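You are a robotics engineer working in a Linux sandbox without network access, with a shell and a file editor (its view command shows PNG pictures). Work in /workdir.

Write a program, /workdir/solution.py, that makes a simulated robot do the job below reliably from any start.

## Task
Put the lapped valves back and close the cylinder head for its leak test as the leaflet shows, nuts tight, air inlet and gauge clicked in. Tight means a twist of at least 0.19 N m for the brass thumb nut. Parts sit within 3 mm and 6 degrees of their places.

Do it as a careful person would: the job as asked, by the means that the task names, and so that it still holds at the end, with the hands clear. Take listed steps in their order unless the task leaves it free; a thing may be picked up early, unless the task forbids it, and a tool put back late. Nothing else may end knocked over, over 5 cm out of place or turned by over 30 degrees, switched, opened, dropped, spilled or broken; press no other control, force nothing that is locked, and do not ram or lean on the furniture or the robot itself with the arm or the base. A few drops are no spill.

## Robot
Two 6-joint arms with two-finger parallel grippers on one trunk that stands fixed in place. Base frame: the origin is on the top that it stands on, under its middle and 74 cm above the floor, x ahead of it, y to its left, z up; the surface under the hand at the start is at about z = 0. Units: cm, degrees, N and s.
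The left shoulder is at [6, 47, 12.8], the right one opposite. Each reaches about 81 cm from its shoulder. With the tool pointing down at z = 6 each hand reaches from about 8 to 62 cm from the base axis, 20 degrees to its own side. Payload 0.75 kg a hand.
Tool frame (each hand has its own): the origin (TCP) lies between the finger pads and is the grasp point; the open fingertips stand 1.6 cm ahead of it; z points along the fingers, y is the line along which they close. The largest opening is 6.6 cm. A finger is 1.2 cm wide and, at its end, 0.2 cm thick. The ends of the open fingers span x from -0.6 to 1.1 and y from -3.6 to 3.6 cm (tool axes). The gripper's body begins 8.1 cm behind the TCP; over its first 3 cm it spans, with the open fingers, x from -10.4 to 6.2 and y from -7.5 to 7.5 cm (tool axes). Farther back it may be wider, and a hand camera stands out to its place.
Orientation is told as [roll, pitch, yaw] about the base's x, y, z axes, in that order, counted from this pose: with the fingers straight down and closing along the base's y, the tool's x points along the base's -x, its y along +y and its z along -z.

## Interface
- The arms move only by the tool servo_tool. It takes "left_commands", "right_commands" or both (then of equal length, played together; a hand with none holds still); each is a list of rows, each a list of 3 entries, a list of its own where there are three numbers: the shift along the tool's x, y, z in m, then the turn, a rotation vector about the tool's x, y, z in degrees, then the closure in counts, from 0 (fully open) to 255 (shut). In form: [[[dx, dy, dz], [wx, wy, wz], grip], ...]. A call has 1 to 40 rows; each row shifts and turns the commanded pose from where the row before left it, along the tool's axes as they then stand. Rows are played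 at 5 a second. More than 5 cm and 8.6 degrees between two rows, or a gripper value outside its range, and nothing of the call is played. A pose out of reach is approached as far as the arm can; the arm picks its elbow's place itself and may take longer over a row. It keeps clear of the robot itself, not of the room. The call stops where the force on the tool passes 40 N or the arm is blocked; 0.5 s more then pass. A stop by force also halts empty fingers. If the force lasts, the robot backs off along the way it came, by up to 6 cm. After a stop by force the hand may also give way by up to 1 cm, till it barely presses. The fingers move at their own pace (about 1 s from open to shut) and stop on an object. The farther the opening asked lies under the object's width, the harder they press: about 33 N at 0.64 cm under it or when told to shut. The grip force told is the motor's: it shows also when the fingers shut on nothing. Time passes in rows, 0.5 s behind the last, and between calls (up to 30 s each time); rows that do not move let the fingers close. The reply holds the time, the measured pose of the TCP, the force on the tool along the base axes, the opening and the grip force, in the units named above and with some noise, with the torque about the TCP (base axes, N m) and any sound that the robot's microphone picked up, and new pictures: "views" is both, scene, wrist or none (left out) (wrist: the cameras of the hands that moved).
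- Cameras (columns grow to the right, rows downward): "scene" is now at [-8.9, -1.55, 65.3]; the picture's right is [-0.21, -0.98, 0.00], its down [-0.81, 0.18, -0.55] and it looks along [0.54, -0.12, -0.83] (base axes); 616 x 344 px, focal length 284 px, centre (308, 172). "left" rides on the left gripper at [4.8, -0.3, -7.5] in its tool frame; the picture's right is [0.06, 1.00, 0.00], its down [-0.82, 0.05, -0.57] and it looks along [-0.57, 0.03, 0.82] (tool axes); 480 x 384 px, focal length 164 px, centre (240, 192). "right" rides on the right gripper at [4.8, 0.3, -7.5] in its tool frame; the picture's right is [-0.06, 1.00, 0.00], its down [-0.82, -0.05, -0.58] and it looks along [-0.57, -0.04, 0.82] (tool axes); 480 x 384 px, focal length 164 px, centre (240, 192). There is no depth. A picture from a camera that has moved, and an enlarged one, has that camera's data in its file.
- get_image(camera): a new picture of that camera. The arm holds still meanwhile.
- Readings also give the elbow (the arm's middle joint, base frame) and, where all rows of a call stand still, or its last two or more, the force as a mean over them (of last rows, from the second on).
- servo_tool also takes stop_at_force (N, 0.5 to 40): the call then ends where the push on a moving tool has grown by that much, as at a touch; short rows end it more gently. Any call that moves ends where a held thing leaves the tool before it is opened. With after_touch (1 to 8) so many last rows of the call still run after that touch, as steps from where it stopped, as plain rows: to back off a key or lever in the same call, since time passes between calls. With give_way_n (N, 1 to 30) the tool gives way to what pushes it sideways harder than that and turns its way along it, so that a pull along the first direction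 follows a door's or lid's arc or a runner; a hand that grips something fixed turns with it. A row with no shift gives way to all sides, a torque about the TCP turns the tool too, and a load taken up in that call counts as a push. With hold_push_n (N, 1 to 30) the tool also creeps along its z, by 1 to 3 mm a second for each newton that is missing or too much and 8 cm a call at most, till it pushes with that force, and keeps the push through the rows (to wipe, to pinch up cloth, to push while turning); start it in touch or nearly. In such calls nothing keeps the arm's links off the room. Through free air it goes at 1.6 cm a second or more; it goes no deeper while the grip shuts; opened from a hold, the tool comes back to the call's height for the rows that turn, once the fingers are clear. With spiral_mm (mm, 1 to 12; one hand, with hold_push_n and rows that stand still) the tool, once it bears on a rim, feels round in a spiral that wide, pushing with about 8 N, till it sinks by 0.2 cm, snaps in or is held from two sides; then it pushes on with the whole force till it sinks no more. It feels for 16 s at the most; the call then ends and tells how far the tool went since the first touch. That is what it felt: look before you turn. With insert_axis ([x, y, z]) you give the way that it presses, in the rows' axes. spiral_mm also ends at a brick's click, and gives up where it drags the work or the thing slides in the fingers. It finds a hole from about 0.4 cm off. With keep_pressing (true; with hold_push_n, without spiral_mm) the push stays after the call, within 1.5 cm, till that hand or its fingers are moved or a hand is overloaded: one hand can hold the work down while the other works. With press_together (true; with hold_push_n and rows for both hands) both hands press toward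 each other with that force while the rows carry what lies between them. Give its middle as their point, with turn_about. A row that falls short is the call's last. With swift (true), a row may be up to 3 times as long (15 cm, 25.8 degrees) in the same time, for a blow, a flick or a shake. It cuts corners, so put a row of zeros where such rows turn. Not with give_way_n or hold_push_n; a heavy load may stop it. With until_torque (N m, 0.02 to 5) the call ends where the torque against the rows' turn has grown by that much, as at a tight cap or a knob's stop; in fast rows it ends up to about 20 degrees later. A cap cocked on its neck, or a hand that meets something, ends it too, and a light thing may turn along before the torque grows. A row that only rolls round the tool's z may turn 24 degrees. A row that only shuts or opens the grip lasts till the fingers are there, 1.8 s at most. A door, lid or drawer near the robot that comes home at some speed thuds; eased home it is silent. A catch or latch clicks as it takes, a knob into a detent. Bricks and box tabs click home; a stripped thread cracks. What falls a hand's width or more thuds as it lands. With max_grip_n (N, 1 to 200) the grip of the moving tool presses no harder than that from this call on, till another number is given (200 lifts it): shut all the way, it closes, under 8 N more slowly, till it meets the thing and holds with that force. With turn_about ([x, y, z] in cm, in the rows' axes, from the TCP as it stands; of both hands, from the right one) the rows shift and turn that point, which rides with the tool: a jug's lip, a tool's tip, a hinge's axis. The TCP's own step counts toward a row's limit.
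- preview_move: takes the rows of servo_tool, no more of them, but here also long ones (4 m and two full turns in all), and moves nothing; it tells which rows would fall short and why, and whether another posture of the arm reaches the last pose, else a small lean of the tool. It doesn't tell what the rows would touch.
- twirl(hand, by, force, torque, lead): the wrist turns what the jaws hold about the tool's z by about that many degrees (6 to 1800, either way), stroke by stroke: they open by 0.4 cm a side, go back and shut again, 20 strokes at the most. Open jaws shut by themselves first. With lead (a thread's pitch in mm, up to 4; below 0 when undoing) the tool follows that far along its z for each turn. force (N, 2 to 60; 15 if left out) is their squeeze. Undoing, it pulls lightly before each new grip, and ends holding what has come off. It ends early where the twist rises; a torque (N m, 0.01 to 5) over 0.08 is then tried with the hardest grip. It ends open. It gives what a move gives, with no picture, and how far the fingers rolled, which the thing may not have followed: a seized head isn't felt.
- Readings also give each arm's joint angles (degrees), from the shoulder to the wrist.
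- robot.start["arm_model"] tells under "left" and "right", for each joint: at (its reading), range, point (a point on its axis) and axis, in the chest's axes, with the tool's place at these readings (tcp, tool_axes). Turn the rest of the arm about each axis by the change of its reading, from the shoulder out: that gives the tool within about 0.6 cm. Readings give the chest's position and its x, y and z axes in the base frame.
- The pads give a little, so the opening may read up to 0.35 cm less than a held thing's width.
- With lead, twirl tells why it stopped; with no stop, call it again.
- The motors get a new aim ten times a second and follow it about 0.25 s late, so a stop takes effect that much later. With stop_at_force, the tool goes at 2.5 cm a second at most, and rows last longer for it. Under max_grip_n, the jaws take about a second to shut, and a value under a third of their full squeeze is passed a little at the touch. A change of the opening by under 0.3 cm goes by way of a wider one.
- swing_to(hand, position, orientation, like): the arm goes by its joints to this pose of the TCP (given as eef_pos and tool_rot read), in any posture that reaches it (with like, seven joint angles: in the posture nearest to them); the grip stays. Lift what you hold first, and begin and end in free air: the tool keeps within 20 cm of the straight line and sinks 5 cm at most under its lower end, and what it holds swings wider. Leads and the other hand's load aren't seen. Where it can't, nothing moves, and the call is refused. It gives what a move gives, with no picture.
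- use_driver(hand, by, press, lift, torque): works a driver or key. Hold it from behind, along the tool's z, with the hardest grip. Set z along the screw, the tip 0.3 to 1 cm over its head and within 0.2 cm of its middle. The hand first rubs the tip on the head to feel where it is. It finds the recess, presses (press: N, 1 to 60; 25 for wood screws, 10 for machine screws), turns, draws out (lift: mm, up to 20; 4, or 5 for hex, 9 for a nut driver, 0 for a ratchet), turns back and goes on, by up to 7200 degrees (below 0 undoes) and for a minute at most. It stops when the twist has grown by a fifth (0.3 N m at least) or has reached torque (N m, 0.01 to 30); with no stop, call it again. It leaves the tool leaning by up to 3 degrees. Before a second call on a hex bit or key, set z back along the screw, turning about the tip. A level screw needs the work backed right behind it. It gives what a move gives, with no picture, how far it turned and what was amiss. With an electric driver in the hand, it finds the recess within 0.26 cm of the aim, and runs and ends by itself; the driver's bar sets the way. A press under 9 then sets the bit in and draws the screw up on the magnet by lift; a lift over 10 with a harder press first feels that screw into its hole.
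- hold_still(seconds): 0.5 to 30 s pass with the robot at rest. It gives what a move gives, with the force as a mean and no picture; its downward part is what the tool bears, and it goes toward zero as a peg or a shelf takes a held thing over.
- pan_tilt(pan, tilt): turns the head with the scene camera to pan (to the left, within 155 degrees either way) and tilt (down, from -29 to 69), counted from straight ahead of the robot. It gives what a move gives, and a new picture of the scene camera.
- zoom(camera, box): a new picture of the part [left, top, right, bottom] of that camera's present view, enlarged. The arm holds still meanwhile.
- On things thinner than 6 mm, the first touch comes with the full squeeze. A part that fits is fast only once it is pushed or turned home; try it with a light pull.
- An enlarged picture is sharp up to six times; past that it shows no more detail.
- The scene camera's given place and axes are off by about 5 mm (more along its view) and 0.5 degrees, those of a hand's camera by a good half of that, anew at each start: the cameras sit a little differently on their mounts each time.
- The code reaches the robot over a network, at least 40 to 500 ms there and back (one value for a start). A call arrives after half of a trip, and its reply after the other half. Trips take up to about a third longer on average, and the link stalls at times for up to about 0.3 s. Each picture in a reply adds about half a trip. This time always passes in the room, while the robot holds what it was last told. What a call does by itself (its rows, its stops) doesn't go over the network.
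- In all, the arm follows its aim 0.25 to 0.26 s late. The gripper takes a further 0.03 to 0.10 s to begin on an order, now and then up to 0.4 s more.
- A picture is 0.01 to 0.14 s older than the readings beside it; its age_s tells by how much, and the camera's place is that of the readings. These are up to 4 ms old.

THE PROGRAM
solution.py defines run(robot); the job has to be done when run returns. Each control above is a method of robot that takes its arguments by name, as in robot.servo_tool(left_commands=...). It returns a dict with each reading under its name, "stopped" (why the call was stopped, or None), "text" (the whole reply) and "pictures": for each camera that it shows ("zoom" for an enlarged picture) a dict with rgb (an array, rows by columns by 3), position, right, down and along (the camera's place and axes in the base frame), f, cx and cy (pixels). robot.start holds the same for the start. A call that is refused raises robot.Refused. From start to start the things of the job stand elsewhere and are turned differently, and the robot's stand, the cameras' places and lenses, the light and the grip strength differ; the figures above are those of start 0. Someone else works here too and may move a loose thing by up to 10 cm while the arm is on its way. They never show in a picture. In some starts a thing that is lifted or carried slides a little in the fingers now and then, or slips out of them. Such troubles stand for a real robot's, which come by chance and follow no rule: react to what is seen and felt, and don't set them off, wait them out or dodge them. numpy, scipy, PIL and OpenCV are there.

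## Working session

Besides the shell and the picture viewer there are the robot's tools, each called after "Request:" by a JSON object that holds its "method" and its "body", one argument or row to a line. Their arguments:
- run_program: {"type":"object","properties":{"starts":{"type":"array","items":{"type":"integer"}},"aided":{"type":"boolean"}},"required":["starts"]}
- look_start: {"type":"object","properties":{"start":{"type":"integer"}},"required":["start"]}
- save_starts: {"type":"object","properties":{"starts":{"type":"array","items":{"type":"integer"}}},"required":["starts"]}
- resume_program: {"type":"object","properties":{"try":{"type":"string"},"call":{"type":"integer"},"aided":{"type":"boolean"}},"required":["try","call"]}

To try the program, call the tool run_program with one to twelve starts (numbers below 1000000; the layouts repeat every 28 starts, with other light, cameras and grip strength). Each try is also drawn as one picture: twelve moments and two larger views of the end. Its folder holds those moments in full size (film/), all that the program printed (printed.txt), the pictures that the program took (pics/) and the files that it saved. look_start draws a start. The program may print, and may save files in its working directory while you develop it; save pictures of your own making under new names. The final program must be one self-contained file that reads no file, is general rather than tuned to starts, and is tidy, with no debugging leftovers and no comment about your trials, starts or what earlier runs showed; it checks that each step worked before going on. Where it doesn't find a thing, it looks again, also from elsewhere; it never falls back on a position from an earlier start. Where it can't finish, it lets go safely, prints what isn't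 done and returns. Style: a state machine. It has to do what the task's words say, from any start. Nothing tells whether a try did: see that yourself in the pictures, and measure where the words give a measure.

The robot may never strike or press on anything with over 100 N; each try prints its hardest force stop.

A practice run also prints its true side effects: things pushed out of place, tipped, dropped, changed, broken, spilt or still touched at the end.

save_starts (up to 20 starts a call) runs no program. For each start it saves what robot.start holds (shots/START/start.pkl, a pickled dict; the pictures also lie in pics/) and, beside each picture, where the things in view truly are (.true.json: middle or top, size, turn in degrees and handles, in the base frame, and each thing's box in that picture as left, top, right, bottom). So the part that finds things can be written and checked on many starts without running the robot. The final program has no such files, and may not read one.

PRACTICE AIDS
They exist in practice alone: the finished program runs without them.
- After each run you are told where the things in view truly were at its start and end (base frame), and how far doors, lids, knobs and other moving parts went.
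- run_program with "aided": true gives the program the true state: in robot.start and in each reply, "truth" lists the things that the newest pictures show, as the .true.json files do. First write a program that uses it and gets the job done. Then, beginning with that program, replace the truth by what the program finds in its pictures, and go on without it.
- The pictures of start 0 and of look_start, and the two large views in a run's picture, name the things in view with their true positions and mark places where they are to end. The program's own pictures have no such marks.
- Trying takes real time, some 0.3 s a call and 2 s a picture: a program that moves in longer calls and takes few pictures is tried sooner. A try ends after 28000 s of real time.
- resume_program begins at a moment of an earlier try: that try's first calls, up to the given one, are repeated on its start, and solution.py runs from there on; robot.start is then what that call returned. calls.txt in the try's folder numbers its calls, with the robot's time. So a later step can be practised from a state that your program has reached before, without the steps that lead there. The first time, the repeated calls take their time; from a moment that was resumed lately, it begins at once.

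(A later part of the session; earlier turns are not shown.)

```bash
cd /workdir && cat src/50*.py src/55*.py src/60*.py
```

```text
# --------------------------------------------------------------------------------------------
# Kinds of things and the ways to hold them
# --------------------------------------------------------------------------------------------

MOST_TILT = 57


class Hold:
    """A grip: the tool's pose in the thing's frame, the width between the pads, and a cost."""

    def __init__(self, centre, across, lean, depth, pad, width, cost):
        """The pads meet centre at x = pad, depth cm from their ends; the tool leans from the thing's axis."""
        rotation = turn(EZ * (across - 90)) @ TOOL_DOWN @ turn(EY * lean)
        self.tool = pose(centre - rotation @ [pad, 0, FINGER_END - depth], rotation)
        self.centre, self.width, self.cost, self.lean = centre, width, cost, lean
        self.style = (tuple(centre), lean, depth)


class Kind:
    """A sort of thing.

    tilts: the ways it can lie on the bench, each with how readily such a sighting is believed.
    grips: (centre, heading of the line between the pads or None for any, width, cost).
    depths: how far the fingers may reach past a grip's centre, the best first.
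    """

    def __init__(self, name, shape, tint=None, tilts=None, count=1, grips=(), depths=()):
        self.name, self.shape, self.tint, self.tilts, self.count = name, shape, tint, tilts or {0: 1}, count
        self.grips, self.depths = grips, depths
        self.round = isinstance(shape, Lathe)
        self.corners = np.vstack(shape.hulls())
        self.middle = (self.corners.min(0) + self.corners.max(0)) / 2
        self.radius = float(np.linalg.norm(self.corners - self.middle, axis=1).max())
        cloud = np.random.default_rng(0).uniform(self.corners.min(0), self.corners.max(0), (3000, 3))
        depth = shape.distance(cloud)
        self.inside = cloud[depth < -0.08][:24]
        self.skin = np.vstack([self.corners, cloud[np.abs(depth + 0.04) < 0.08][:int(25 * self.radius)]])

    def lying(self, tilt):
        """Its pose on the bench at this tilt, with its middle over the origin."""
        rotation = turn(EY * tilt)
        lowest = (self.corners @ rotation.T)[:, 2].min()
        return pose(-(rotation @ self.middle) * [1, 1, 0] - EZ * lowest, rotation)

    def holds(self, placed, leans, pad, grips):
        """The holds that come from above on a thing that lies like this."""
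        up = placed[2, :3]
        anyhow = np.arange(0, 360, 15)
        if abs(up[2]) < 0.97:
            anyhow = heading(np.cross(EZ, up)) + np.add.outer((0, 180), (0, -7, 7, -15, 15, -27, 27)).ravel()
        for centre, across, width, cost in self.grips[:grips]:
            for line, lean in itertools.product(anyhow if across is None else (across, across + 180), leans):
                tilt = angle_between(turn(EZ * (line - 90)) @ TOOL_DOWN @ turn(EY * lean)[:, 2], -up)
                for rank, depth in enumerate(self.depths if tilt < MOST_TILT else ()):
                    extra = 0.4 * rank + (tilt / 50) ** 2 + 3 * (level(line) @ up) ** 2
                    yield Hold(np.array(centre, float), line, lean, depth, pad, width, cost + extra)


def axis_grips(*grips):
    return [((0, 0, height), None, width, cost) for height, width, cost in grips]


STEEL, PLAIN, WOOD = (0, 180, -1, 0.3), (0, 180, -1, 0.2), (36, 10, 0.33, 0.6)
BRASS, YELLOW, RED, BLUE = (38, 11, 0.54, 2), (43, 10, 0.66, 2), (9, 13, 0.5, 2), (217, 18, 0.38, 2)

STEM_GRIPS = axis_grips((4.4, 0.49, 0.8), (2.9, 0.49, 1.6), (1.4, 0.49, 2.4))
LARGE = Kind("large valve", LARGE_VALVE, STEEL, {81.5: 1}, 1, axis_grips((6.7, 2.49, 0)) + STEM_GRIPS, (0.8, 0.55, 0.3))
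SMALL = Kind("small valve", SMALL_VALVE, STEEL, {83: 1}, 1, axis_grips((6.7, 2.09, 0)) + STEM_GRIPS, (0.7, 0.5, 0.3))
DOWELS = Kind("dowel", DOWEL, STEEL, {0: 1, 90: 0.8}, 2, axis_grips((1.55, 1.2, 0), (1.0, 1.2, 1)), (0.45, 0.3, 0.15))
SEALS = Kind("seal", SEAL, RED, {0: 1}, 1, [((0.2, 4.63, 0.15), 90, 3.93, 0), ((3.63, 0.4, 0.15), 0, 1.95, 0.5),
                                            ((-3.38, 0.4, 0.15), 0, 1.5, 0.8), ((0, -3.43, 0.15), 90, 1.55, 1.5)],
             (0.45, 0.1))
PLATES = Kind("plate", PLATE, BLUE, {0: 1}, 1, [((0.2, 0.6, 2.2), 0, 2.3, 0), ((0.2, 0, 2.2), 90, 5.6, 1.5)], (0.65, 0.3))
NUTS = Kind("thumb nut", NUT, BRASS, {0: 1, 90: 0.95, 180: 0.95}, 4, axis_grips((2.6, 2.4, 0), (0.9, 1.7, 1.5)),
            (0.55, 0.3))
INLETS = Kind("air inlet", INLET, YELLOW, {0: 1, 90: 0.95}, 1, axis_grips((2.4, 1.39, 0)), (0.7, 0.45, 0.25))
GAUGES = Kind("gauge", GAUGE, PLAIN, {0: 1, 62: 0.95, 90: 0.95, 180: 0.9}, 1,
              axis_grips((4.05, 4.2, 0), (2.2, 1.35, 1.5)), (0.8, 0.4))
VALVES = (LARGE, SMALL)
PARTS = [LARGE, SMALL, DOWELS, SEALS, PLATES, NUTS, INLETS, GAUGES]
BOARDS = [Kind("nut board", NUT_BOARD, WOOD), Kind("valve block", VALVE_BLOCK, WOOD),
          Kind("roller board", ROLLER_BOARD, WOOD), Kind("bulb board", BULB_BOARD, WOOD)]
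DECKS, CASTINGS, STUDS_KIND = Kind("deck", HEAD), Kind("cylinder head", CASTING), Kind("stud", STUD)
ARM_BASES, MASTS = Kind("arm base", ARM_BASE), Kind("mast", MAST)


class Thing:
    """A thing of some kind somewhere. Its merit tells how sure that is; near, if a hand has seen it."""

    def __init__(self, kind, placed, merit=1.0, near=False):
        self.kind, self.merit, self.near = kind, merit, near
        self.move_to(placed)

    def move_to(self, placed):
        self.pose, self.into, self.middle = placed, inverse(placed), apply(placed, self.kind.middle)

    @property
    def tilt(self):
        return angle_between(self.pose[:3, 2], EZ)

    @property
    def corners(self):
        return apply(self.pose, self.kind.corners)

    def distance(self, points):
        return self.kind.shape.distance(apply(self.into, points))

    def hulls(self):
        return [apply(self.pose, hull) for hull in self.kind.shape.hulls()]
# --------------------------------------------------------------------------------------------
# The bench: what stands where, and ways for the arms between it
# --------------------------------------------------------------------------------------------

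WORK_AREA = (-4.0, 61.0, -68.0, 38.0)
LEAFLET_FOOT, LEAFLET_SLOPE, LEAFLET_TOP = 54.6, 0.3, 27.5
UNSEEN_HEIGHT = 6.5
ROBOT_FEET = [Thing(ARM_BASES, pose(at * [1, 1, 0])) for at in SHOULDERS.values()] + [Thing(MASTS, pose())]
PARKED = {"right": np.array([-40, -22, 88, 0, 110, 0.0]), "left": np.array([25, -22, 88, 0, 110, 0.0])}


class Bench:
    """All that is known of the bench. Fitted things have their poses in the head's frame.

    doubt tells for each of a grid of spots how likely an unknown part is to lie there.
    """

    def __init__(self):
        self.head = None
        self.boards, self.loose, self.fitted, self.mistakes = [], [], [], []
        self.leaflets = np.array(WORK_AREA[2:]), np.full(2, LEAFLET_FOOT)
        x, y = np.meshgrid(np.arange(-2, 56, 2.0), np.arange(-66, 36, 2.0))
        self.spots = np.stack([x, y, np.ones_like(x)], -1)
        self.doubt = np.ones_like(x)

    def fixed(self):
        """The head with all that is on it."""
        return ([Thing(CASTINGS, self.head)] + [Thing(STUDS_KIND, self.head @ pose([x, y, 0])) for x, y in STUDS]
                + [Thing(thing.kind, self.head @ thing.pose) for thing in self.fitted])

    def obstacles(self, without=None):
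        parts = [thing for kind in PARTS for thing in self.candidates(kind) if thing is not without]
        return Obstacles(self.fixed() + self.boards + parts, self.leaflets)

    def assembly(self):
        return Group([HEAD] + [(thing.kind.shape, thing.pose) for thing in self.fitted if thing.kind not in VALVES],
                     [UNDER_DECK])

    def missing(self, kind):
        return kind.count - sum(thing.kind is kind for thing in self.fitted)

    def candidates(self, kind):
        """The likeliest loose things of a kind, no more than there can be."""
        things = sorted((thing for thing in self.loose if thing.kind is kind), key=lambda thing: -thing.merit)
        return things[:self.missing(kind)]

    def name_valves(self):
        """From afar the valves look alike: the likelier one keeps its name, the other gets the one left."""
        names = [kind for kind in VALVES if self.missing(kind)]
        for thing in sorted((t for t in self.loose if t.kind in VALVES), key=lambda t: -t.merit)[:len(names)]:
            thing.kind = thing.kind if thing.kind in names else names[0]
            names.remove(thing.kind)

    def correct(self, thing, seen):
        """Take over what a close look has found; the scene camera erred alike on the things round about."""
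        shift = (seen.middle - thing.middle) * [1, 1, 0]
        if not thing.near and np.linalg.norm(shift) < 1.2:
            for other in self.loose + self.boards:
                if not other.near and np.linalg.norm(other.middle - thing.middle) < 14:
                    other.move_to(shifted(other.pose, 0.8 * shift))
        thing.kind, thing.merit, thing.near = seen.kind, 0.5 + seen.merit, True
        thing.move_to(seen.pose)
        self.name_valves()

    def place_of(self, seat):
        """A seat's pose in the head's frame; the ports go with the plate as it has come to lie."""
        plates = [thing.pose for thing in self.fitted if thing.kind is PLATES and seat.kind in (INLETS, GAUGES)]
        return shifted(plates[0], -EZ * plates[0][2, 3]) @ seat.pose if plates else seat.pose

    def support(self, point):
        """Height of the board under a point, or that of the bench top."""
        column = np.c_[np.tile(point[:2], (70, 1)), np.arange(70) * 0.05]
        return max([0.0] + [column[board.distance(column) < 0.02, 2].max(initial=0) for board in self.boards])

    def suspect(self, point, radius, weight):
        self.doubt += weight * (np.linalg.norm(self.spots[..., :2] - point[:2], axis=-1) < radius)

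    def most_doubtful(self):
        """The middle of the stretch of bench where a look promises most."""
        spots, obstacles = self.spots.reshape(-1, 3), Obstacles([], self.leaflets)
        free = (np.min([thing.distance(spots) for thing in [self.fixed()[0]] + ROBOT_FEET], 0) > 0) \
            & (obstacles.leaflet_distance(spots) > 0)
        near = np.exp(-(np.linalg.norm(spots - self.head[:3, 3], axis=1) / 44) ** 4)
        doubt = cv2.GaussianBlur(self.doubt * (free * near).reshape(self.doubt.shape), (0, 0), 2.5,
                                 borderType=cv2.BORDER_CONSTANT)
        return spots[np.argmax(doubt.ravel() * free)] * [1, 1, 0]


class Obstacles:
    def __init__(self, things, leaflets):
        self.things, self.leaflets = things, leaflets

    def leaflet_distance(self, points):
        x, y, z = points.T
        return corner_distance((np.interp(y, *self.leaflets) + LEAFLET_SLOPE * z - x) * 0.95, z - LEAFLET_TOP)

    def clearance(self, points, pads, floor=0.0):
        """Least distance from padded points to the bench top, the leaflets and the things; 2.5 at most."""
        least = min(2.5, (np.minimum(points[:, 2] - floor, self.leaflet_distance(points)) - pads).min())
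        return nearest(points, pads, self.things, least)

    def arm_clearance(self, hand, q, gap, load=None, floor=0.0):
        """Clearance of an arm at these joint angles; load is a thing with its pose in the tool frame."""
        carried = np.zeros((0, 3)) if load is None else apply(load.pose, load.kind.skin)
        gripper, links = np.vstack([finger_points(gap), carried, HAND_POINTS]), hand.links(q)
        pads = np.r_[np.zeros(len(gripper) - len(HAND_POINTS)), np.full(len(HAND_POINTS), 0.4)]
        free = self.clearance(np.vstack([apply(hand.tool_at(q), gripper), links]), np.r_[pads, np.full(len(links), 3.5)], floor)
        return nearest(apply(forward(hand.side, q), gripper), pads + hand.wariness, ROBOT_FEET, free)


def nearest(points, pads, things, least):
    """Distance from padded points to the nearest of the things, if under least."""
    low, high = points.min(0) - 4, points.max(0) + 4
    for thing in things:
        reach = thing.kind.radius + least
        if np.linalg.norm(np.clip(thing.middle, low, high) - thing.middle) < reach:
            near = np.linalg.norm(points - thing.middle, axis=1) - pads < reach
            least = min(least, (thing.distance(points[near]) - pads[near]).min()) if near.any() else least
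    return float(least)


def raised(hand, q, slant):
    """Joint angles on a way up, at first with a slant: straight while that is in reach, then by the shoulder."""
    way = [q]
    for k in range(12):
        tool = hand.tool_at(way[-1])
        onward = hand.joints_for(shifted(tool, 2 * unit(EZ + slant * (k < 4))))
        if joint_margin(onward) < min(4, joint_margin(q)) or np.abs(onward - way[-1]).max() > 12:
            out = np.linalg.norm((tool[:3, 3] - SHOULDERS[hand.side])[:2])
            onward = way[-1] - np.eye(6)[1] * np.degrees(2.0 / max(out, 20))
        way.append(onward)
    return way


def between(a, b, pace=4.0):
    """Joint angles from a to b, the tool going by about pace cm from one to the next."""
    sweep_length = np.abs(b - a) @ [0.8, 0.8, 0.6, 0.35, 0.35, 0.0]
    count = int(max(sweep_length * 0.7 / pace, np.abs(b - a)[3:].sum() / 7.5)) + 1
    return list(np.linspace(a, b, count + 1)[1:])


def route(hand, goal, obstacles, load=None):
    """A way in joint angles that rises, crosses over everything and comes down."""
    gap = hand.gap if load is not None else FULL_GAP

    def free(q, floor):
        return obstacles.arm_clearance(hand, q, gap, load, floor)

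    def climb(q):
        back = -hand.tool_at(q)[:3, 2] * [1, 1, 0]
        ways = []
        for slant in [0 * EZ, back, 3 * back] + [0.7 * level(angle) for angle in range(0, 360, 60)]:
            way = raised(hand, q, slant)
            ways.append((min(free(p, -9) + 0.1 * k for k, p in enumerate(way[1:9])) - 0.3 * np.linalg.norm(slant), way))
            if ways[-1][0] > 0.8:
                break
        way = max(ways, key=lambda entry: entry[0])[1]
        return way, next((k for k, p in enumerate(way) if free(p, UNSEEN_HEIGHT) > 1.2), len(way) - 1)

    (up, first), (down, last) = climb(hand.q), climb(goal)
    for more in (0, 1, 2, 4, 6, 9, 12):
        a, b = min(first + more, len(up) - 1), min(last + more, len(down) - 1)
        if all(free(q, UNSEEN_HEIGHT - 1) > 1.0 for q in between(up[a], down[b], 2.5)):
            return up[1:a + 1] + between(up[a], down[b]) + down[:b][::-1]
    a, b = min(first + 3, len(up) - 1), min(last + 3, len(down) - 1)
    stops = [up[a]] + [np.r_[q[0], -25, 85, 0, 100, q[5]] for q in (hand.q, goal)] + [down[b]]
    return up[1:a + 1] + [q for start, end in zip(stops, stops[1:]) for q in between(start, end)] + down[:b][::-1]
# --------------------------------------------------------------------------------------------
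# Looking with the hands' cameras, and calibrating the arms by it
# --------------------------------------------------------------------------------------------


def zoom_box(lens, camera, points, most=6.0):
    """The part of a camera's picture that takes in these points."""
    size = np.array(lens["rgb"].shape[1::-1], float)
    local = apply(inverse(camera), points)
    pixels = np.clip(lens["f"] * local[:, :2] / np.maximum(local[:, 2:], 0.5) + [lens["cx"], lens["cy"]], 0, size)
    span = size * np.clip((np.ptp(pixels, axis=0) / size).max(), 1 / most, 1)
    corner = np.clip((pixels.min(0) + pixels.max(0) - span) / 2, 0, size - span)
    return np.r_[corner, np.minimum(corner + span, size)].tolist()


def surround(points, margin):
    return np.vstack([points + margin * step for step in np.vstack([np.eye(3), -np.eye(3)])])


def snapshot(hand, points, most=5.0):
    """A picture of these points by the hand's camera, with the fingers left out."""
    box_ = zoom_box(hand.robot.start["pictures"][hand.side], hand.tool @ hand.mount(), points, most)
    picture = hand.robot.zoom(camera=hand.side, box=box_)["pictures"]["zoom"]
    hand.q = hand.picture_joints(picture)
    view = View(picture, hand.tool @ hand.mount())
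    for side, corners in itertools.product((1, -1), FINGER_SHADOWS):
        finger = (corners + EY * max(hand.gap, 0) / 2) * [1, side, 1]
        view.hide(apply(hand.tool, finger), 0.03 * view.scale_at(hand.tool[:3, 3]) + 2)
    return view


def locate(shape, guesses, views, stiffness, radius, count=3):
    """The best fit of a shape within radius cm of one of the guesses, and the share of its edges found."""
    view, starts = views[-1], []
    for guess in guesses:
        pixels = radius * view.scale_at(guess[:3, 3])
        slack = int(np.clip(pixels / 14, 1, 4))
        starts += [(score, start, guess) for score, start in sweep(shape, guess, view, pixels + 2, slack, count)]
    best = guesses[0], 0.0
    for _, start, guess in sorted(starts, key=lambda entry: -entry[0])[:count + 1]:
        reaches = (2 * slack + 2, 1.5 * slack + 2, 3, 3, 2.5, 2)
        best = max(best, fit(shape, start, views, stiffness, reaches, guess), key=lambda result: result[1])
    return best


def certainty(shape, placed, view, floor):
    """Weights for the six directions of a nudge, by how well the view pins the shape down."""
    offsets, weights, slopes = edge_terms(shape, placed, view, 2)
    weights = weights / (1 + (offsets / 0.8) ** 2) ** 2
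    doubt = 1.5 ** 2 * np.linalg.inv(slopes.T @ (weights[:, None] * slopes) + 0.01 * np.eye(6))
    return np.linalg.cholesky(np.linalg.inv(doubt + np.diag(np.repeat(floor, 3)) ** 2)).T


def camera_postures(hand, target, distance, aim, leans, roll_step):
    """Joint angles in reach, with the line of sight, from which the camera has a target in direction aim (tool axes)."""
    outward = heading(target - SHOULDERS[hand.side])
    for lean, roll in itertools.product(leans, range(0, 360, roll_step)):
        for way in range(0, 360 if lean else 1, 45):
            rotation = turn(level(outward + way) * lean) @ turn(EZ * (outward + roll)) @ TOOL_DOWN
            sight = rotation @ unit(aim)
            q = hand.joints_for(pose(target - distance * sight - rotation @ hand.mount()[:3, 3], rotation))
            if sight[2] < -0.66 and joint_margin(q) > 8 and abs(q[3]) < 70 and abs(q[5]) < 140:
                yield q, sight


def deck_colours(view, head, shape):
    """Colours of the bare deck, which is grey and so gives a camera's colour cast."""
    points = np.array(BARE_DECK, float)
    pixels = view.project(apply(head, points))
    return list(view.lookup(view.rgb, pixels)[view.shows(pixels) & ~shape.blocks(points, apply(inverse(head), view.eye))])


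class Calibration:
    """Finds a hand's errors from its camera's views of its own fingers and of the head."""

    SPREAD = np.r_[[1.5, 1.0, 1.0, 2, 2, 2.5], [0.4] * 4, [0.3] * 6, [1.0, 0.5, 0.5]]
    MIDDLE = np.array([0.0, 1.8, 0.5])

    def __init__(self, hand, bench):
        self.hand, self.bench = hand, bench
        self.of_fingers, self.of_head, self.greys = [], [], []

    def viewpoints(self, count):
        """Joint angles, as unlike as may be, from which the camera sees the deck."""
        hand, obstacles, found = self.hand, self.bench.obstacles(), []
        for distance in (17, 22, 28, 35, 42):
            if len(found) < 60:
                found += [q for q, _ in camera_postures(hand, apply(self.bench.head, self.MIDDLE), distance,
                                                        [-0.3, 0, 1], (0, 20, 40, 60), 30)]
        weights, picked = np.array([2, 2, 2, 1.2, 1.5, 0.4]), []
        while found and len(picked) < count:
            apart = [min(np.linalg.norm((q - p) * weights) for p in picked) if picked else -np.abs(q[3:6:2]).sum()
                     for q in found]
            q = found.pop(int(np.argmax(apart)))
            if obstacles.arm_clearance(hand, q, FULL_GAP) > 2.4:
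                picked.append(q)
        return picked[:1] + sorted(picked[1:], key=lambda q: q[5])

    def see_fingers(self):
        hand, marks = self.hand, finger_marks(self.hand.gap)
        view = snapshot(hand, surround(apply(hand.tool, marks.piece[0]), 0.9))
        view.hidden[3:-3, 3:-3] = 0
        tool, share = locate(marks, [hand.tool], [view], leeway(0.3, 0.4), 0.9)
        if share > 0.45:
            self.of_fingers.append((inverse(view.camera) @ tool, certainty(marks, tool, view, (0.03, 0.5))))
            self.solve()

    def see_head(self):
        hand, head, shape = self.hand, self.bench.head, self.bench.assembly()
        doubt = (4.5, 2.0, 1.2, 0.8)[min(len(self.of_head), 3)]
        view = snapshot(hand, surround(apply(head, DECK.piece[0]), min(doubt, 3.5)))
        guesses = [nudged(head, [0, 0, 0, 0, 0, yaw]) for yaw in ((0, -4, 4) if doubt > 1.5 else (0,))]
        seen, share = locate(shape, guesses, [view], leeway(doubt, 4), doubt)
        seen, share = fit(shape, seen, [view], leeway(1, 4), (6, 4, 3, 2, 2))
        if share > 0.4:
            self.of_head.append((hand.q, inverse(view.camera) @ seen, certainty(shape, seen, view, (0.025, 0.06))))
            self.greys += deck_colours(view, seen, shape)
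            self.solve()

    def misfit(self, errors):
        hand = self.hand
        mount = hand.mount(errors)
        terms = [weights @ difference(mount @ seen, pose()) for seen, weights in self.of_fingers]
        terms += [weights @ difference(hand.tool_at(q, errors) @ mount @ seen, self.bench.head)
                  for q, seen, weights in self.of_head]
        return np.concatenate([np.arcsinh(term / 4) * 4 for term in terms] + [errors / self.SPREAD])

    def solve(self):
        self.hand.errors = least_squares(self.misfit, self.hand.errors, max_nfev=12).x

    def run(self):
        """Returns whether enough was seen."""
        self.hand.grip = 0
        for k, q in enumerate(self.viewpoints(8)):
            self.hand.follow(route(self.hand, q, self.bench.obstacles()))
            if k % 2 == 0 and len(self.of_fingers) < 3:
                self.see_fingers()
            self.see_head()
        if len(self.of_head) < 4 or not self.of_fingers or not self.greys:
            return False
        self.hand.white = np.median(self.greys, 0)
        return True
```

```bash
cd /workdir && cat src/65*.py src/70*.py src/75*.py
```

```text
# --------------------------------------------------------------------------------------------
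# Overviews: enlarged pictures joined into one that looks straight down
# --------------------------------------------------------------------------------------------

MARGIN, DENSITY = 90, 14
STRAIGHT_DOWN = np.array([-EY, -EX, -EZ]).T


def lens_matrix(f, centre):
    return np.array([[f, 0, centre[0]], [0, f, centre[1]], [0, 0, 1]])


def tiles(lens, camera, area, height, density):
    """Boxes of a camera's picture that cover an area (x0, x1, y0, y1) with density pixels a cm."""
    size = np.array(lens["rgb"].shape[1::-1], float)
    x, y = np.meshgrid(np.linspace(*area[:2], 40), np.linspace(*area[2:], 40))
    local = apply(inverse(camera), np.c_[x.ravel(), y.ravel(), np.full(x.size, height)])
    local = local[local[:, 2] > 1]
    pixels = lens["f"] * local[:, :2] / local[:, 2:] + [lens["cx"], lens["cy"]]
    inside = ((pixels > 0) & (pixels < size)).all(1)
    pixels, depths, boxes = pixels[inside], local[inside, 2], []
    top, bottom = (pixels[:, 1].min(), pixels[:, 1].max()) if len(pixels) else (0, 0)
    while top < bottom - 2:
        depth = depths[np.abs(pixels[:, 1] - top) < size[1] / 4].mean()
        span = size / np.clip(density * depth / lens["f"], 1, 6)
        top = min(top, size[1] - span[1])
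        columns = pixels[np.abs(pixels[:, 1] - top - span[1] / 2) < span[1] / 2 + 2, 0]
        count = max(int(np.ceil(np.ptp(columns) / (0.98 * span[0]) - 0.15)), 1)
        middles = (columns.min() + columns.max()) / 2 + (np.arange(count) - (count - 1) / 2) * 0.98 * span[0]
        for left in np.clip(middles - span[0] / 2, 0, size[0] - span[0]):
            boxes.append([left, top, min(left + span[0], size[0]), min(top + span[1], size[1])])
        top += 0.97 * span[1] if top + span[1] < size[1] else size[1]
    return boxes


def mosaic(views, area, height, density=DENSITY):
    """One view, straight down from where these were taken, of an area at this height."""
    eye, size = views[0].eye, (int(density * (area[3] - area[2])), int(density * (area[1] - area[0])))
    whole = {"f": density * (eye[2] - height), "cx": density * (area[3] - eye[1]), "cy": density * (area[1] - eye[0])}
    to_rays = STRAIGHT_DOWN @ np.linalg.inv(lens_matrix(whole["f"], (whole["cx"] - 0.5, whole["cy"] - 0.5)))
    total, weight = np.zeros((size[1], size[0], 3), np.float32), np.zeros((size[1], size[0]), np.float32)
    for view in views:
        warp = lens_matrix(view.f, view.centre) @ view.camera[:3, :3].T @ to_rays
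        rgb, share = (cv2.warpPerspective(image, warp, size, flags=cv2.INTER_LINEAR | cv2.WARP_INVERSE_MAP)
                      for image in (view.rgb, 1 - view.hidden.astype(np.float32)))
        share = (share > 0.99).astype(np.float32)
        total += rgb * share[..., None]
        weight += share
    whole["rgb"] = np.rint(total / np.maximum(weight, 1)[..., None]).astype(np.uint8)
    return View(whole, pose(eye, STRAIGHT_DOWN), cv2.dilate((weight == 0).astype(np.uint8), np.ones((7, 7))))


def halved(layers):
    """Maps at half the size, each in one piece, with a margin of nothing all round."""
    small = np.moveaxis(layers[::2, ::2], -1, 0)
    return np.ascontiguousarray(np.pad(small, ((0, 0), (MARGIN, MARGIN), (MARGIN, MARGIN))))


def matches(view, edges, tint, kind, posture, headings):
    """Slide a thing in one posture over a mosaic, patch by patch; the best places as (score, pose)."""
    middle = apply(posture, kind.middle)
    drop = view.eye[2] - middle[2]
    rise = apply(posture, kind.shape.edges(apply(inverse(posture), middle + [-20, 0, 40]))[0])[:, 2].std()
    span = int(np.clip(0.11 * view.f / max(rise, 0.1), 24, 240))
    size, found = np.array(edges.shape[:0:-1]) - 2 * MARGIN, []
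    counts = np.ceil(size / span).astype(int)
    half = np.ceil(size / counts / 2).astype(int)
    for cell in itertools.product(*map(range, counts)):
        centre = (2 * np.array(cell) + 1) * half
        (x0, y0), (x1, y1) = centre - half + MARGIN, centre + half + MARGIN
        if (tint[y0:y1, x0:x1] > 0.5).sum() < 4:
            continue
        spot = view.on_plane(2 * centre, middle[2])
        best, which = np.zeros(2 * half[::-1], np.float32), np.zeros(2 * half[::-1], int)
        poses = [flat(*spot[:2], 0, angle) @ shifted(posture, -middle * [1, 1, 0]) for angle in headings]
        for k, placed in enumerate(poses):
            points, tangents, _ = kind.shape.edges(apply(inverse(placed), view.eye))
            keep = np.linspace(0, len(points) - 1, min(len(points), 64)).astype(int)
            pixels = view.project(apply(placed, points[keep]))
            along = view.project(apply(placed, points[keep] + 0.01 * tangents[keep])) - pixels
            bins = np.rint(np.arctan2(along[:, 0], -along[:, 1]) * View.BINS / np.pi).astype(int) % View.BINS
            score = slid([edges[b] for b in bins], pixels, half)
            score *= 0.2 + slid(itertools.repeat(tint), view.project(apply(placed, kind.inside)), half)
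            which[score > best] = k
            np.maximum(best, score, out=best)
        peaks = (best == cv2.dilate(best, np.ones((9, 9)))) & (best > 0.12)
        for y, x in zip(*np.nonzero(peaks)):
            shift = STRAIGHT_DOWN[:, :2] @ ([x, y] - half) * 2 * drop / view.f
            found.append((float(best[y, x]), shifted(poses[which[y, x]], shift)))
    return found


def slid(maps, pixels, half):
    """The mean of the maps at these pixels, for every shift up to half."""
    total = np.zeros(2 * half[::-1], np.float32)
    for layer, (x, y) in zip(maps, np.rint(pixels / 2).astype(int) + MARGIN - half):
        piece = layer[max(y, 0):y + 2 * half[1], max(x, 0):x + 2 * half[0]]
        if piece.shape == total.shape:
            total += piece
    return total / len(pixels)
# --------------------------------------------------------------------------------------------
# Finding things
# --------------------------------------------------------------------------------------------

SEAL_REST = 1.2
SHOULDER_BODY = Lathe([(7.2, 0), (7.2, 9), (5.5, 17)], [(7.2, 0)])


def resting(thing, slide, lift, tip, swing=8):
    """Stiffness for a thing that may slide and swing on the bench."""
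    return leeway((slide, slide, lift), (tip, tip, swing), pose(thing.kind.middle, thing.pose[:3, :3].T))


def turned(thing, rotation):
    """The thing's pose, turned about its middle."""
    return pose(thing.middle, rotation) @ shifted(thing.pose, -thing.middle)


def balanced(view, white):
    """Hue, saturation and value, with the camera's colour cast taken out."""
    return cv2.split(cv2.cvtColor(cv2.GaussianBlur((view.rgb / white).astype(np.float32), (0, 0), 1.0), cv2.COLOR_RGB2HSV))


def tint_map(view, white, tint):
    """How well each pixel has this tint: (hue, its spread, least and most saturation)."""
    if tint not in view.tints:
        hue, saturation, _ = balanced(view, white)
        slack = np.minimum.reduce([(tint[1] + 3 - np.abs(wrap(hue - tint[0]))) / 6 + (tint[1] >= 180),
                                   (saturation - tint[2]) / 0.12 + 0.5, (tint[3] - saturation) / 0.12 + 0.5])
        view.tints[tint] = (np.clip(slack, 0, 1) * (view.hidden == 0)).astype(np.float32)
    return view.tints[tint]


def likeness(view, white, thing):
    """From 0 to 1: how much of a thing the view takes in, and shows in the right colour."""
    inside = view.project(apply(thing.pose, thing.kind.inside))
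    shown = view.shows(inside)
    colour = view.lookup(tint_map(view, white, thing.kind.tint), inside[shown]).mean() if shown.any() else 0
    return min(1, 0.3 + colour) * min(1, shown.mean() / 0.75)


def find_head(views):
    """The head's pose as these views from one place show it, or None."""
    view = mosaic(views, (10, 50, -55, 20), DECK_HEIGHT, 11)
    anywhere = halved((view.hidden == 0).astype(np.float32)[..., None])[0]
    found = matches(view, halved(view.response(3)), anywhere, DECKS, pose([0, 0, DECK_HEIGHT]), range(-45, 46, 5))
    fits = [fit(HEAD, placed, [view], leeway((1, 1, 0.01), (0.01, 0.01, 8)), (6, 4, 3, 3, 2, 2))
            for _, placed in sorted(found, key=lambda match: -match[0])[:6]]
    head, share = max(fits, key=lambda result: result[1], default=(None, 0))
    return head if share > 0.42 else None


def leaflet_feet(view, white):
    """For places along the bench, how far ahead the leaflets stand there."""
    _, saturation, value = balanced(view, white)
    x = view.on_plane(np.c_[np.zeros(view.size[1]), np.arange(view.size[1])], 0)[:, 0]
    y = view.on_plane(np.c_[np.arange(view.size[0]), np.zeros(view.size[0])], 0)[:, 1]
    paper = ((value > 1.15) & (saturation < 0.22) & (x[:, None] > 42)).astype(np.uint8)
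    _, labels, boxes, _ = cv2.connectedComponentsWithStats(cv2.morphologyEx(paper, cv2.MORPH_OPEN, np.ones((3, 3))))
    sheets = (boxes[:, cv2.CC_STAT_WIDTH] > 14 * DENSITY)[labels] & (labels > 0)
    feet = np.where(sheets, x[:, None], LEAFLET_FOOT).min(0)
    feet = ndimage.minimum_filter1d(ndimage.median_filter(feet, 10 * DENSITY), 4 * DENSITY)
    return y[::-DENSITY], np.minimum(feet[::-DENSITY], LEAFLET_FOOT)


def set_on_boards(thing, eye, boards):
    """Move a thing that was taken to lie on the bench top along the line of sight, onto any board under it."""
    foot = thing.middle * [1, 1, 0]
    ray = foot + (eye - foot) * np.arange(0, 3.5, 0.1)[:, None] / eye[2]
    hit = np.any([board.distance(ray) < 0.05 for board in boards] + [ray[:, 2] == 0], 0)
    thing.move_to(shifted(thing.pose, ray[hit][-1] - foot))


def sightings(view, white, kind, boards):
    """Things of a kind that a mosaic may show, each with its merit."""
    big = kind.radius > 5
    edges = halved(view.response(4 if big else 2))
    tint = halved(cv2.dilate(tint_map(view, white, kind.tint), np.ones((3, 3)))[..., None])[0]
    step = np.degrees((0.85 if big else 0.55) / kind.radius)
    for tilt, belief in kind.tilts.items():
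        straight = tilt in (0, 180)
        headings = [0] if kind.round and straight else np.arange(*((0, 360) if kind.grips else (-45, 45)), step)
        posture = shifted(kind.lying(tilt), EZ * SEAL_REST * (kind is SEALS))
        found = sorted(matches(view, edges, tint, kind, posture, headings), key=lambda match: -match[0])
        for _, placed in found[:2 * kind.count + 4]:
            thing = Thing(kind, placed)
            set_on_boards(thing, view.eye, boards if kind is not SEALS else [])
            stiffness = resting(thing, 0.6, 0.4 if kind is SEALS else 0.03, 0.3 if straight else 6)
            placed, share = fit(kind.shape, thing.pose, [view], stiffness, (5, 3, 3, 2, 2))
            thing.move_to(placed)
            thing.merit = share * belief * likeness(view, white, thing)
            yield thing


def detect(view, white, kinds, bench, least):
    """The things of these kinds that a mosaic shows; no two of them share their pixels."""
    clutter, taken = np.zeros_like(view.hidden), np.zeros_like(view.hidden)
    for hull in (hull for board in bench.boards for hull in board.hulls()):
        if np.ptp(hull[:, 2]) > 1 and np.ptp(hull[:, :2], axis=0).max() < 3:
            view.cover(clutter, hull, 2)
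    seen, things = [thing for kind in kinds for thing in sightings(view, white, kind, bench.boards)], []
    for thing in seen:
        thing.merit *= 1 - 0.4 * view.lookup(clutter, view.project(apply(thing.pose, thing.kind.inside))).mean()
        thing.merit *= thing.middle[0] < np.interp(thing.middle[1], *bench.leaflets) + 1.5
        thing.merit *= 0.7 ** sum(kind is thing.kind and np.linalg.norm(at - thing.middle) < 1.5 for kind, at in bench.mistakes)
    for thing in sorted(seen, key=lambda t: -t.merit):
        room = sum(other.kind is thing.kind for other in things) < thing.kind.count + (thing.kind in PARTS)
        if room and thing.merit > least and view.lookup(taken, view.project(apply(thing.pose, thing.kind.inside))).mean() < 0.4:
            things.append(thing)
            for hull in thing.hulls():
                view.cover(taken, hull, 2)
    return things


def hide_known(view, bench):
    """Leave the head and the robot's feet out of a mosaic."""
    hulls = [hull for thing in bench.fixed() for hull in thing.hulls()] + MAST.hulls()[:1]
    hulls += [hull + at * [1, 1, 0] for at in SHOULDERS.values() for hull in SHOULDER_BODY.hulls()]
    for hull in hulls:
        view.hide(np.minimum(hull, [np.inf, np.inf, view.eye[2] - 3]), 1)


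def take_in(bench, view, white, near):
    """Enter the parts that a mosaic shows, and lower the doubt about what it has shown."""
    found = detect(view, white, [kind for kind in PARTS if bench.missing(kind)], bench, 0.3)
    for old in list(bench.loose):
        rivals = [new for new in found if np.linalg.norm((new.middle - old.middle)[:2]) < 2.2]
        if any(new.kind is old.kind or new.merit > 0.8 * old.merit for new in rivals):
            bench.loose.remove(old)
        else:
            found = [new for new in found if new not in rivals]
            old.merit *= 0.6 if view.shows(view.project(old.corners)).all() else 1
    bench.doubt[view.shows(view.project(bench.spots))] *= 0.12 if near else 0.3
    for thing in found:
        thing.near = near
        bench.suspect(thing.middle, 5, 0.6 * (thing.merit < 0.45 and not near))
    bench.loose += found
    bench.name_valves()


def survey_scene(robot, bench, pan, tilt):
    """Look over the whole bench with the scene camera. Returns whether the head was found."""
    lens = robot.pan_tilt(pan=pan, tilt=tilt)["pictures"]["scene"]
    camera = camera_pose(lens)
    views = [View(robot.zoom(camera="scene", box=[float(edge) for edge in part])["pictures"]["zoom"], camera)
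             for part in tiles(lens, camera, WORK_AREA, 0, DENSITY + 1)]
    bench.head = find_head(views)
    if bench.head is None:
        return False
    view = mosaic(views, WORK_AREA, 0)
    white = np.median(deck_colours(view, bench.head, HEAD), 0)
    hide_known(view, bench)
    bench.leaflets = leaflet_feet(view, white)
    bench.boards = detect(view, white, BOARDS, bench, 0.43)
    take_in(bench, view, white, False)
    return True


def look_over(hand, bench, spot, dice):
    """Look at the bench round a spot from steeply above, with a hand's camera."""
    obstacles, spots = bench.obstacles(), bench.spots.reshape(-1, 3)
    close = np.linalg.norm(spots - spot, axis=1) < 11
    options = []
    for distance in (27, 33):
        for q, sight in camera_postures(hand, spot, distance, [-0.12, 0, 1], (0, 12, 25, 40), 45):
            eye = apply(inverse(bench.head), spot - distance * sight)
            unseen = np.average(CASTING.blocks(apply(inverse(bench.head), spots[close]), eye), weights=bench.doubt.ravel()[close])
            options.append((angle_between(sight, -EZ) / 30 + 3 * unseen + distance / 15 + abs(q[3]) / 100
                            + abs(q[5] - hand.q[5]) / 400 + dice.uniform(0, 0.4), q))
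    q = next((q for _, q in sorted(options, key=lambda option: option[0])
              if obstacles.arm_clearance(hand, q, FULL_GAP) > 2.4), None)
    if q is not None:
        hand.grip = 0
        hand.follow(route(hand, q, obstacles))
        picture = snapshot(hand, ring(spot, 12, pitch=3)[0])
        view = mosaic([picture], (spot[0] - 19, spot[0] + 19, spot[1] - 19, spot[1] + 19), 0)
        hide_known(view, bench)
        take_in(bench, view, hand.white, True)
    bench.doubt[close.reshape(bench.doubt.shape)] *= 0.6
# --------------------------------------------------------------------------------------------
# Close looks: at a part before it is taken, at a part in the fingers, and at the head
# --------------------------------------------------------------------------------------------

PRESENT = 0.33


def other_postures(thing):
    """Poses that a thing seen from afar might truly have."""
    axis = thing.pose[:3, 2]
    if not thing.kind.round:
        turns = [turn(EZ * swing) for swing in (0, -5, 5)]
    elif abs(axis[2]) > 0.98:
        turns = [turn(EY * tilt) for tilt in (0, 180) if tilt in thing.kind.tilts]
    else:
        across = unit(np.cross(EZ, axis))
        turns = [turn(EZ * swing + across * tip) for swing in (0, -7, 7) for tip in (0, -10, 10)] + [turn(EZ * 180)]
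    return [turned(thing, rotation) for rotation in turns]


def settle(thing, views, bench):
    """Fit a thing again, taking it to stand straight and on its support where it nearly does."""
    axis, lift, tip = thing.pose[:3, 2], 0.6, 6
    expected = thing.pose
    if abs(axis[2]) > np.cos(np.radians(4)):
        expected, tip = turned(thing, turn_between(axis, EZ * np.sign(axis[2]))), 0.4
    aloft = apply(expected, thing.kind.corners)[:, 2].min() - bench.support(thing.middle)
    if abs(aloft) < 0.45:
        expected, lift = shifted(expected, -EZ * aloft), 0.12
    placed, share = fit(thing.kind.shape, thing.pose, views, resting(thing, 1, lift, tip), (4, 3, 2.5, 2, 2), expected)
    thing.move_to(placed)
    return share


def see_part(hand, bench, thing):
    """Look at a loose part from some way off. Returns the view and the part as it truly lies, or None for it."""
    view = snapshot(hand, surround(thing.corners, 2.0))
    best = None
    for kind in [kind for kind in VALVES if bench.missing(kind)] if thing.kind in VALVES else [thing.kind]:
        tip = 3 if abs(thing.pose[2, 2]) > 0.98 else 8
        placed, _ = locate(kind.shape, other_postures(thing), [view], resting(thing, 2.0, 0.6, tip), 2.0, 4)
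        seen = Thing(kind, placed, near=True)
        seen.merit = settle(seen, [view], bench) * likeness(view, hand.white, seen)
        best = seen if best is None or seen.merit > best.merit else best
    return view, best if best.merit > PRESENT else None


def see_part_again(hand, bench, thing, first_view):
    """Look at a part from just above it. Returns whether it is still there."""
    view = snapshot(hand, surround(thing.corners, 0.7))
    placed, share = locate(thing.kind.shape, [thing.pose], [view], resting(thing, 0.3, 0.15, 2, 3), 0.4, 2)
    if share < PRESENT - 0.05:
        return False
    thing.move_to(placed)
    settle(thing, [first_view, view], bench)
    return True


def see_load(hand, load, hold):
    """Measure how a part sits in the fingers; it may have slid. Returns the share of its edges found."""
    kind = load.kind
    view = snapshot(hand, surround(apply(hand.tool @ load.pose, kind.corners), 1.0))
    guess, frame = hand.tool @ load.pose, pose(hold.centre, load.pose[:3, :3].T)
    play = 6 if kind in VALVES else 1

    def swung(*turns):
        return [guess @ frame @ pose(rotation=turn(w)) @ inverse(frame) for w in turns]

    guesses = [guess] + (swung((0, 8, 0), (0, -8, 0), (5, 0, 5), (-5, 0, -5)) if kind in VALVES else [])
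    placed, share = locate(kind.shape, guesses, [view], leeway((0.1, 0.1, 0.06), (play, 2 * play, play), frame), 0.4)
    guesses += swung(*[(0, angle, 0) for angle in (-24, -14, -6, 6, 14, 24)])
    slid_to, slid_share = locate(kind.shape, guesses, [view], leeway((0.5, 0.1, 0.5), (play + 1, 12, play + 1), frame), 1.2, 4)
    if slid_share > share + 0.1:
        placed, share = slid_to, slid_share
    if share > PRESENT - 0.1:
        load.move_to(inverse(hand.tool) @ placed)
    return share


def see_head(hand, bench, screen):
    """The view and the head's pose as the hand sees it now; screen is a thing that hides some of it."""
    view = snapshot(hand, surround(apply(bench.head, DECK.piece[0]), 0.5))
    shape = Group([bench.assembly()], [(screen.kind.shape, inverse(bench.head) @ screen.pose)])
    head, share = locate(shape, [bench.head], [view], leeway(0.2, 0.4), 0.4, 2)
    return view, head if share > PRESENT else bench.head


def see_fitted(hand, bench, kind, place, highest):
    """Look for a part at or above its place in the head's frame. Returns its pose there and the share of edges found."""
    view, head = see_head(hand, bench, Thing(kind, bench.head @ place))
    fits = []
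    for height in np.arange(0, highest, 0.3):
        guess = shifted(place, EZ * height)
        shape = Group([kind.shape], [(bench.assembly(), inverse(guess))])
        placed, share = fit(shape, head @ guess, [view], leeway((0.08, 0.08, 0.15), 1.0), (5, 4, 3, 2, 2))
        fits.append((share + 0.08 * (height == 0), inverse(head) @ placed, share))
    return max(fits, key=lambda entry: entry[0])[1:]
```

```bash
cd /workdir && cat src/80*.py
```

```text
# --------------------------------------------------------------------------------------------
# Planning: which hand takes a thing, and how, so that it can also put it in its place
# --------------------------------------------------------------------------------------------


class Seat:
    """A place for a part, in the head's frame.

    heights, over that place: where the hand looks before it goes in, where the part is lined up,
    where it first meets what guides it, and the highest and lowest at which it is let go.
    leans: the least, best and greatest lean of the hand from the part's axis.
    """

    def __init__(self, name, kind, placed, heights, leans, pad=PAD_MIDDLE, grips=None):
        self.name, self.kind, self.pose, self.leans, self.pad, self.grips = name, kind, placed, leans, pad, grips
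        self.look, self.hover, self.entry, self.highest, self.lowest = heights

    def holds(self, thing):
        leans = [lean for lean in np.arange(-135, 136, 7.5) if self.leans[0] <= lean <= self.leans[2]]
        return self.kind.holds(thing.pose, leans, self.pad, self.grips)

    def lean_cost(self, hold):
        return 0 if self.leans[1] is None else min(((hold.lean - self.leans[1]) / 25) ** 2, 2 + abs(hold.lean) / 60)


VALVE_HEIGHTS, PORT_HEIGHTS = (8.0, 4.9, 4.0, 3.3, 2.1), (2.1, 1.5, 1.1, 0, 0)
SEATS = ([Seat("large valve", LARGE, pose([1.35, 0.3, -7.6]), VALVE_HEIGHTS, (35, 60, 100), grips=1),
          Seat("small valve", SMALL, pose([-1.25, 0.3, -7.6]), VALVE_HEIGHTS, (35, 60, 100), grips=1)]
         + [Seat(f"dowel {k + 1}", DOWELS, pose([x, y, -0.7]), (4.3, 3.7, 3.3, 2.4, 1.2), (-10, 18, 55))
            for k, (x, y) in enumerate(DOWEL_STUDS)]
         + [Seat("seal", SEALS, pose(), (3.65, 3.05, 2.6, 1.2, 0.6), (-30, 8, 50)),
            Seat("plate", PLATES, pose([0, 0, 0.3]), (3.4, 2.8, 2.3, 0, 0), (-20, 0, 30))]
         + [Seat(f"thumb nut {k + 1}", NUTS, pose([x, y, 1.5]), (2.1, 1.5, 1.1, 0.7, 0.7), (0, 0, 0), 0.1, 1)
            for k, (x, y) in enumerate(STUDS)]
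         + [Seat("air inlet", INLETS, pose([*PORTS[0], 2.0]), PORT_HEIGHTS, (-45, 5, 100)),
            Seat("gauge", GAUGES, pose([*PORTS[1], 2.0]), PORT_HEIGHTS, (-45, 0, 100))])
LOOK_BACK, BARRED, DETOUR = 6.0, 50.0, 4.0


class Plan:
    def __init__(self, cost, hand, thing, hold, seat):
        self.cost, self.hand, self.thing, self.hold, self.seat = cost, hand, thing, hold, seat


def cheapest(plans):
    return min((plan for plan in plans if plan is not None), key=lambda plan: plan.cost, default=None)


def backed(tool, distance):
    return tool @ pose([0, 0, -distance])


def lifted(tool):
    return shifted(backed(tool, 1.5), 0.7 * EZ)


def open_gap(width):
    return min(width + 1.4, FULL_GAP)


def passage_cost(hand, stops, obstacles):
    """What it costs to pass through these (tool pose, gap); over BARRED where that cannot be done."""
    joints = [hand.joints_for(tool) for tool, _ in stops]
    margin = min(joint_margin(q) for q in joints)
    if margin < 3 or np.abs(np.diff(joints, axis=0)).max(initial=0) > 45:
        return BARRED + 3 + max(3 - margin, 0)
    free = 2.5
    for q, (_, gap) in zip(joints, stops):
        free = min(free, obstacles.arm_clearance(hand, q, gap, floor=-0.1))
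        if free < 0.12:
            return BARRED + 2 - 10 * free
    wrist = (joints[0][3] / 110) ** 2 + (joints[0][5] / 220) ** 2
    return 4 * max(0.7 - free, 0) + 0.2 * max(1.5 - free, 0) + 0.08 * max(15 - margin, 0) + wrist


def take_cost(hand, thing, hold, obstacles):
    tool, gap = thing.pose @ hold.tool, open_gap(hold.width)
    if thing.kind.shape.distance(apply(hold.tool, finger_points(hold.width + 0.5))).min() < 0.08:
        return BARRED
    stops = [(tool, gap), (backed(tool, 1.5), gap), (backed(tool, 3.5), gap), (backed(tool, LOOK_BACK), FULL_GAP),
             (lifted(tool), hold.width)]
    return passage_cost(hand, stops, obstacles)


def best_fitting(hand, seat, grip, width, head, obstacles):
    """The cheapest way to seat a part that has the tool at pose grip: (cost, spin, height to let go at)."""
    best = np.inf, 0, seat.highest
    for spin in range(0, 360, 15) if seat.kind.round else (0,):
        tool = head @ seat.pose @ flat(0, 0, 0, spin) @ grip
        askew = 6 * tool[2, 1] ** 2
        for height in np.arange(seat.lowest, seat.highest + 0.01, 0.3):
            low = shifted(tool, EZ * height)
            stops = [(low, min(width + 0.7, FULL_GAP)), (shifted(tool, EZ * seat.entry), width),
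                     (shifted(tool, EZ * (seat.look + 1)), width), (backed(low, 2), min(width + 0.7, FULL_GAP))]
            extra = askew + 0.7 * (height - seat.lowest)
            if extra >= best[0]:
                break
            best = min(best, (passage_cost(hand, stops, obstacles) + extra, spin, height))
    return best


def direct_plan(hands, thing, seat, head, obstacles, bound=BARRED):
    """The cheapest plan under a bound that takes the thing straight to a seat, or None."""
    best, fittings = None, {}
    options = [(hold.cost + seat.lean_cost(hold) + 2 * (hand.side == "left"), hand, hold)
               for hold in seat.holds(thing) for hand in hands]
    for cost, hand, hold in sorted(options, key=lambda option: option[0]):
        if cost + min([fitting for fitting in fittings.values() if best] or [0]) >= bound:
            break
        key = hand.side, hold.style if thing.kind.round else id(hold)
        if cost + fittings.get(key, 0) < bound:
            cost += take_cost(hand, thing, hold, obstacles)
            if cost < bound and key not in fittings:
                fittings[key] = best_fitting(hand, seat, hold.tool, hold.width, head, obstacles)[0]
            if cost + fittings.get(key, 0) < bound:
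                bound = cost + fittings[key]
                best = Plan(bound, hand, thing, hold, seat)
    return best


def free_spot(bench, kind, side, obstacles):
    """A spot of bare bench top in front of the robot, handy for that side's arm and for the right one."""
    spots = np.array([[x, y, 1.0] for x in np.arange(9, 19, 1.5) for y in np.arange(-30, 12, 1.5)])
    room = np.min([thing.distance(spots) for thing in obstacles.things + ROBOT_FEET], 0) - kind.radius
    headroom = np.min([thing.distance(spots + 8 * EZ) for thing in (obstacles.things[0], ROBOT_FEET[2])], 0)
    reach = [np.linalg.norm((spots - SHOULDERS[arm])[:, :2], axis=1) for arm in (side, "right")]
    return spots[np.argmax(np.minimum(room, 4) + 0.4 * np.minimum(headroom, 13)
                           - 0.2 * sum(np.maximum(np.abs(r - 38) - 10, 0) for r in reach))] * [1, 1, 0]


def bench_seat(bench, kind, placed):
    return Seat("bench", kind, inverse(bench.head) @ placed, (2.0, 1.0, 0, 0, 0), (-135, None, 135))


def way_station(bench, hand, load, width):
    """The handiest place on the bench to lay down what a hand holds."""
    kind, obstacles = load.kind, bench.obstacles()
    spot = free_spot(bench, kind, hand.side, obstacles)
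    seats = [bench_seat(bench, kind, flat(*spot, angle) @ kind.lying(tilt))
             for tilt in kind.tilts if tilt in (0, 90) or kind in VALVES for angle in range(-135, 181, 45)]
    return min(seats, key=lambda seat: best_fitting(hand, seat, load.into, width, bench.head, obstacles)[0])


def stopovers(bench, thing, seat, hands, obstacles):
    """Places on the bench for a part on its way to a seat, each with what the rest of the way costs."""
    kind, found = thing.kind, []
    tilts = [tilt for tilt in kind.tilts if kind in VALVES or tilt == 0 or tilt == 90 and thing.tilt > 45]
    for hand, tilt in itertools.product(hands, tilts):
        spot = free_spot(bench, kind, hand.side, obstacles)
        for angle in (0,) if kind.round and tilt == 0 else range(-135, -44, 45) if kind.round else range(0, 360, 45):
            placed = flat(*spot, angle) @ kind.lying(tilt)
            onward = direct_plan(hands[:1], Thing(kind, placed), seat, bench.head, obstacles, 12)
            helps = tilt == 90 and (thing.tilt > 120 or np.linalg.norm(thing.middle - spot) > 6)
            rest = onward.cost if onward else 12 if helps else None
            if rest is not None:
                found.append((rest, hand, bench_seat(bench, kind, placed)))
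    return sorted(found, key=lambda entry: entry[0])


def plan_for(hands, thing, seat, bench):
    """The best first move that brings a thing toward a seat: straight there, or by way of the bench."""
    obstacles = bench.obstacles(thing)
    best = direct_plan(hands, thing, seat, bench.head, obstacles)
    if best is not None and best.cost < 2 * DETOUR:
        return best
    for rest, hand, stop in stopovers(bench, thing, seat, hands, obstacles):
        bound = (BARRED if best is None else best.cost) - rest - DETOUR
        plan = direct_plan([hand], thing, stop, bench.head, obstacles, bound)
        if plan is not None:
            plan.cost += rest + DETOUR
            best = plan
    return best
```

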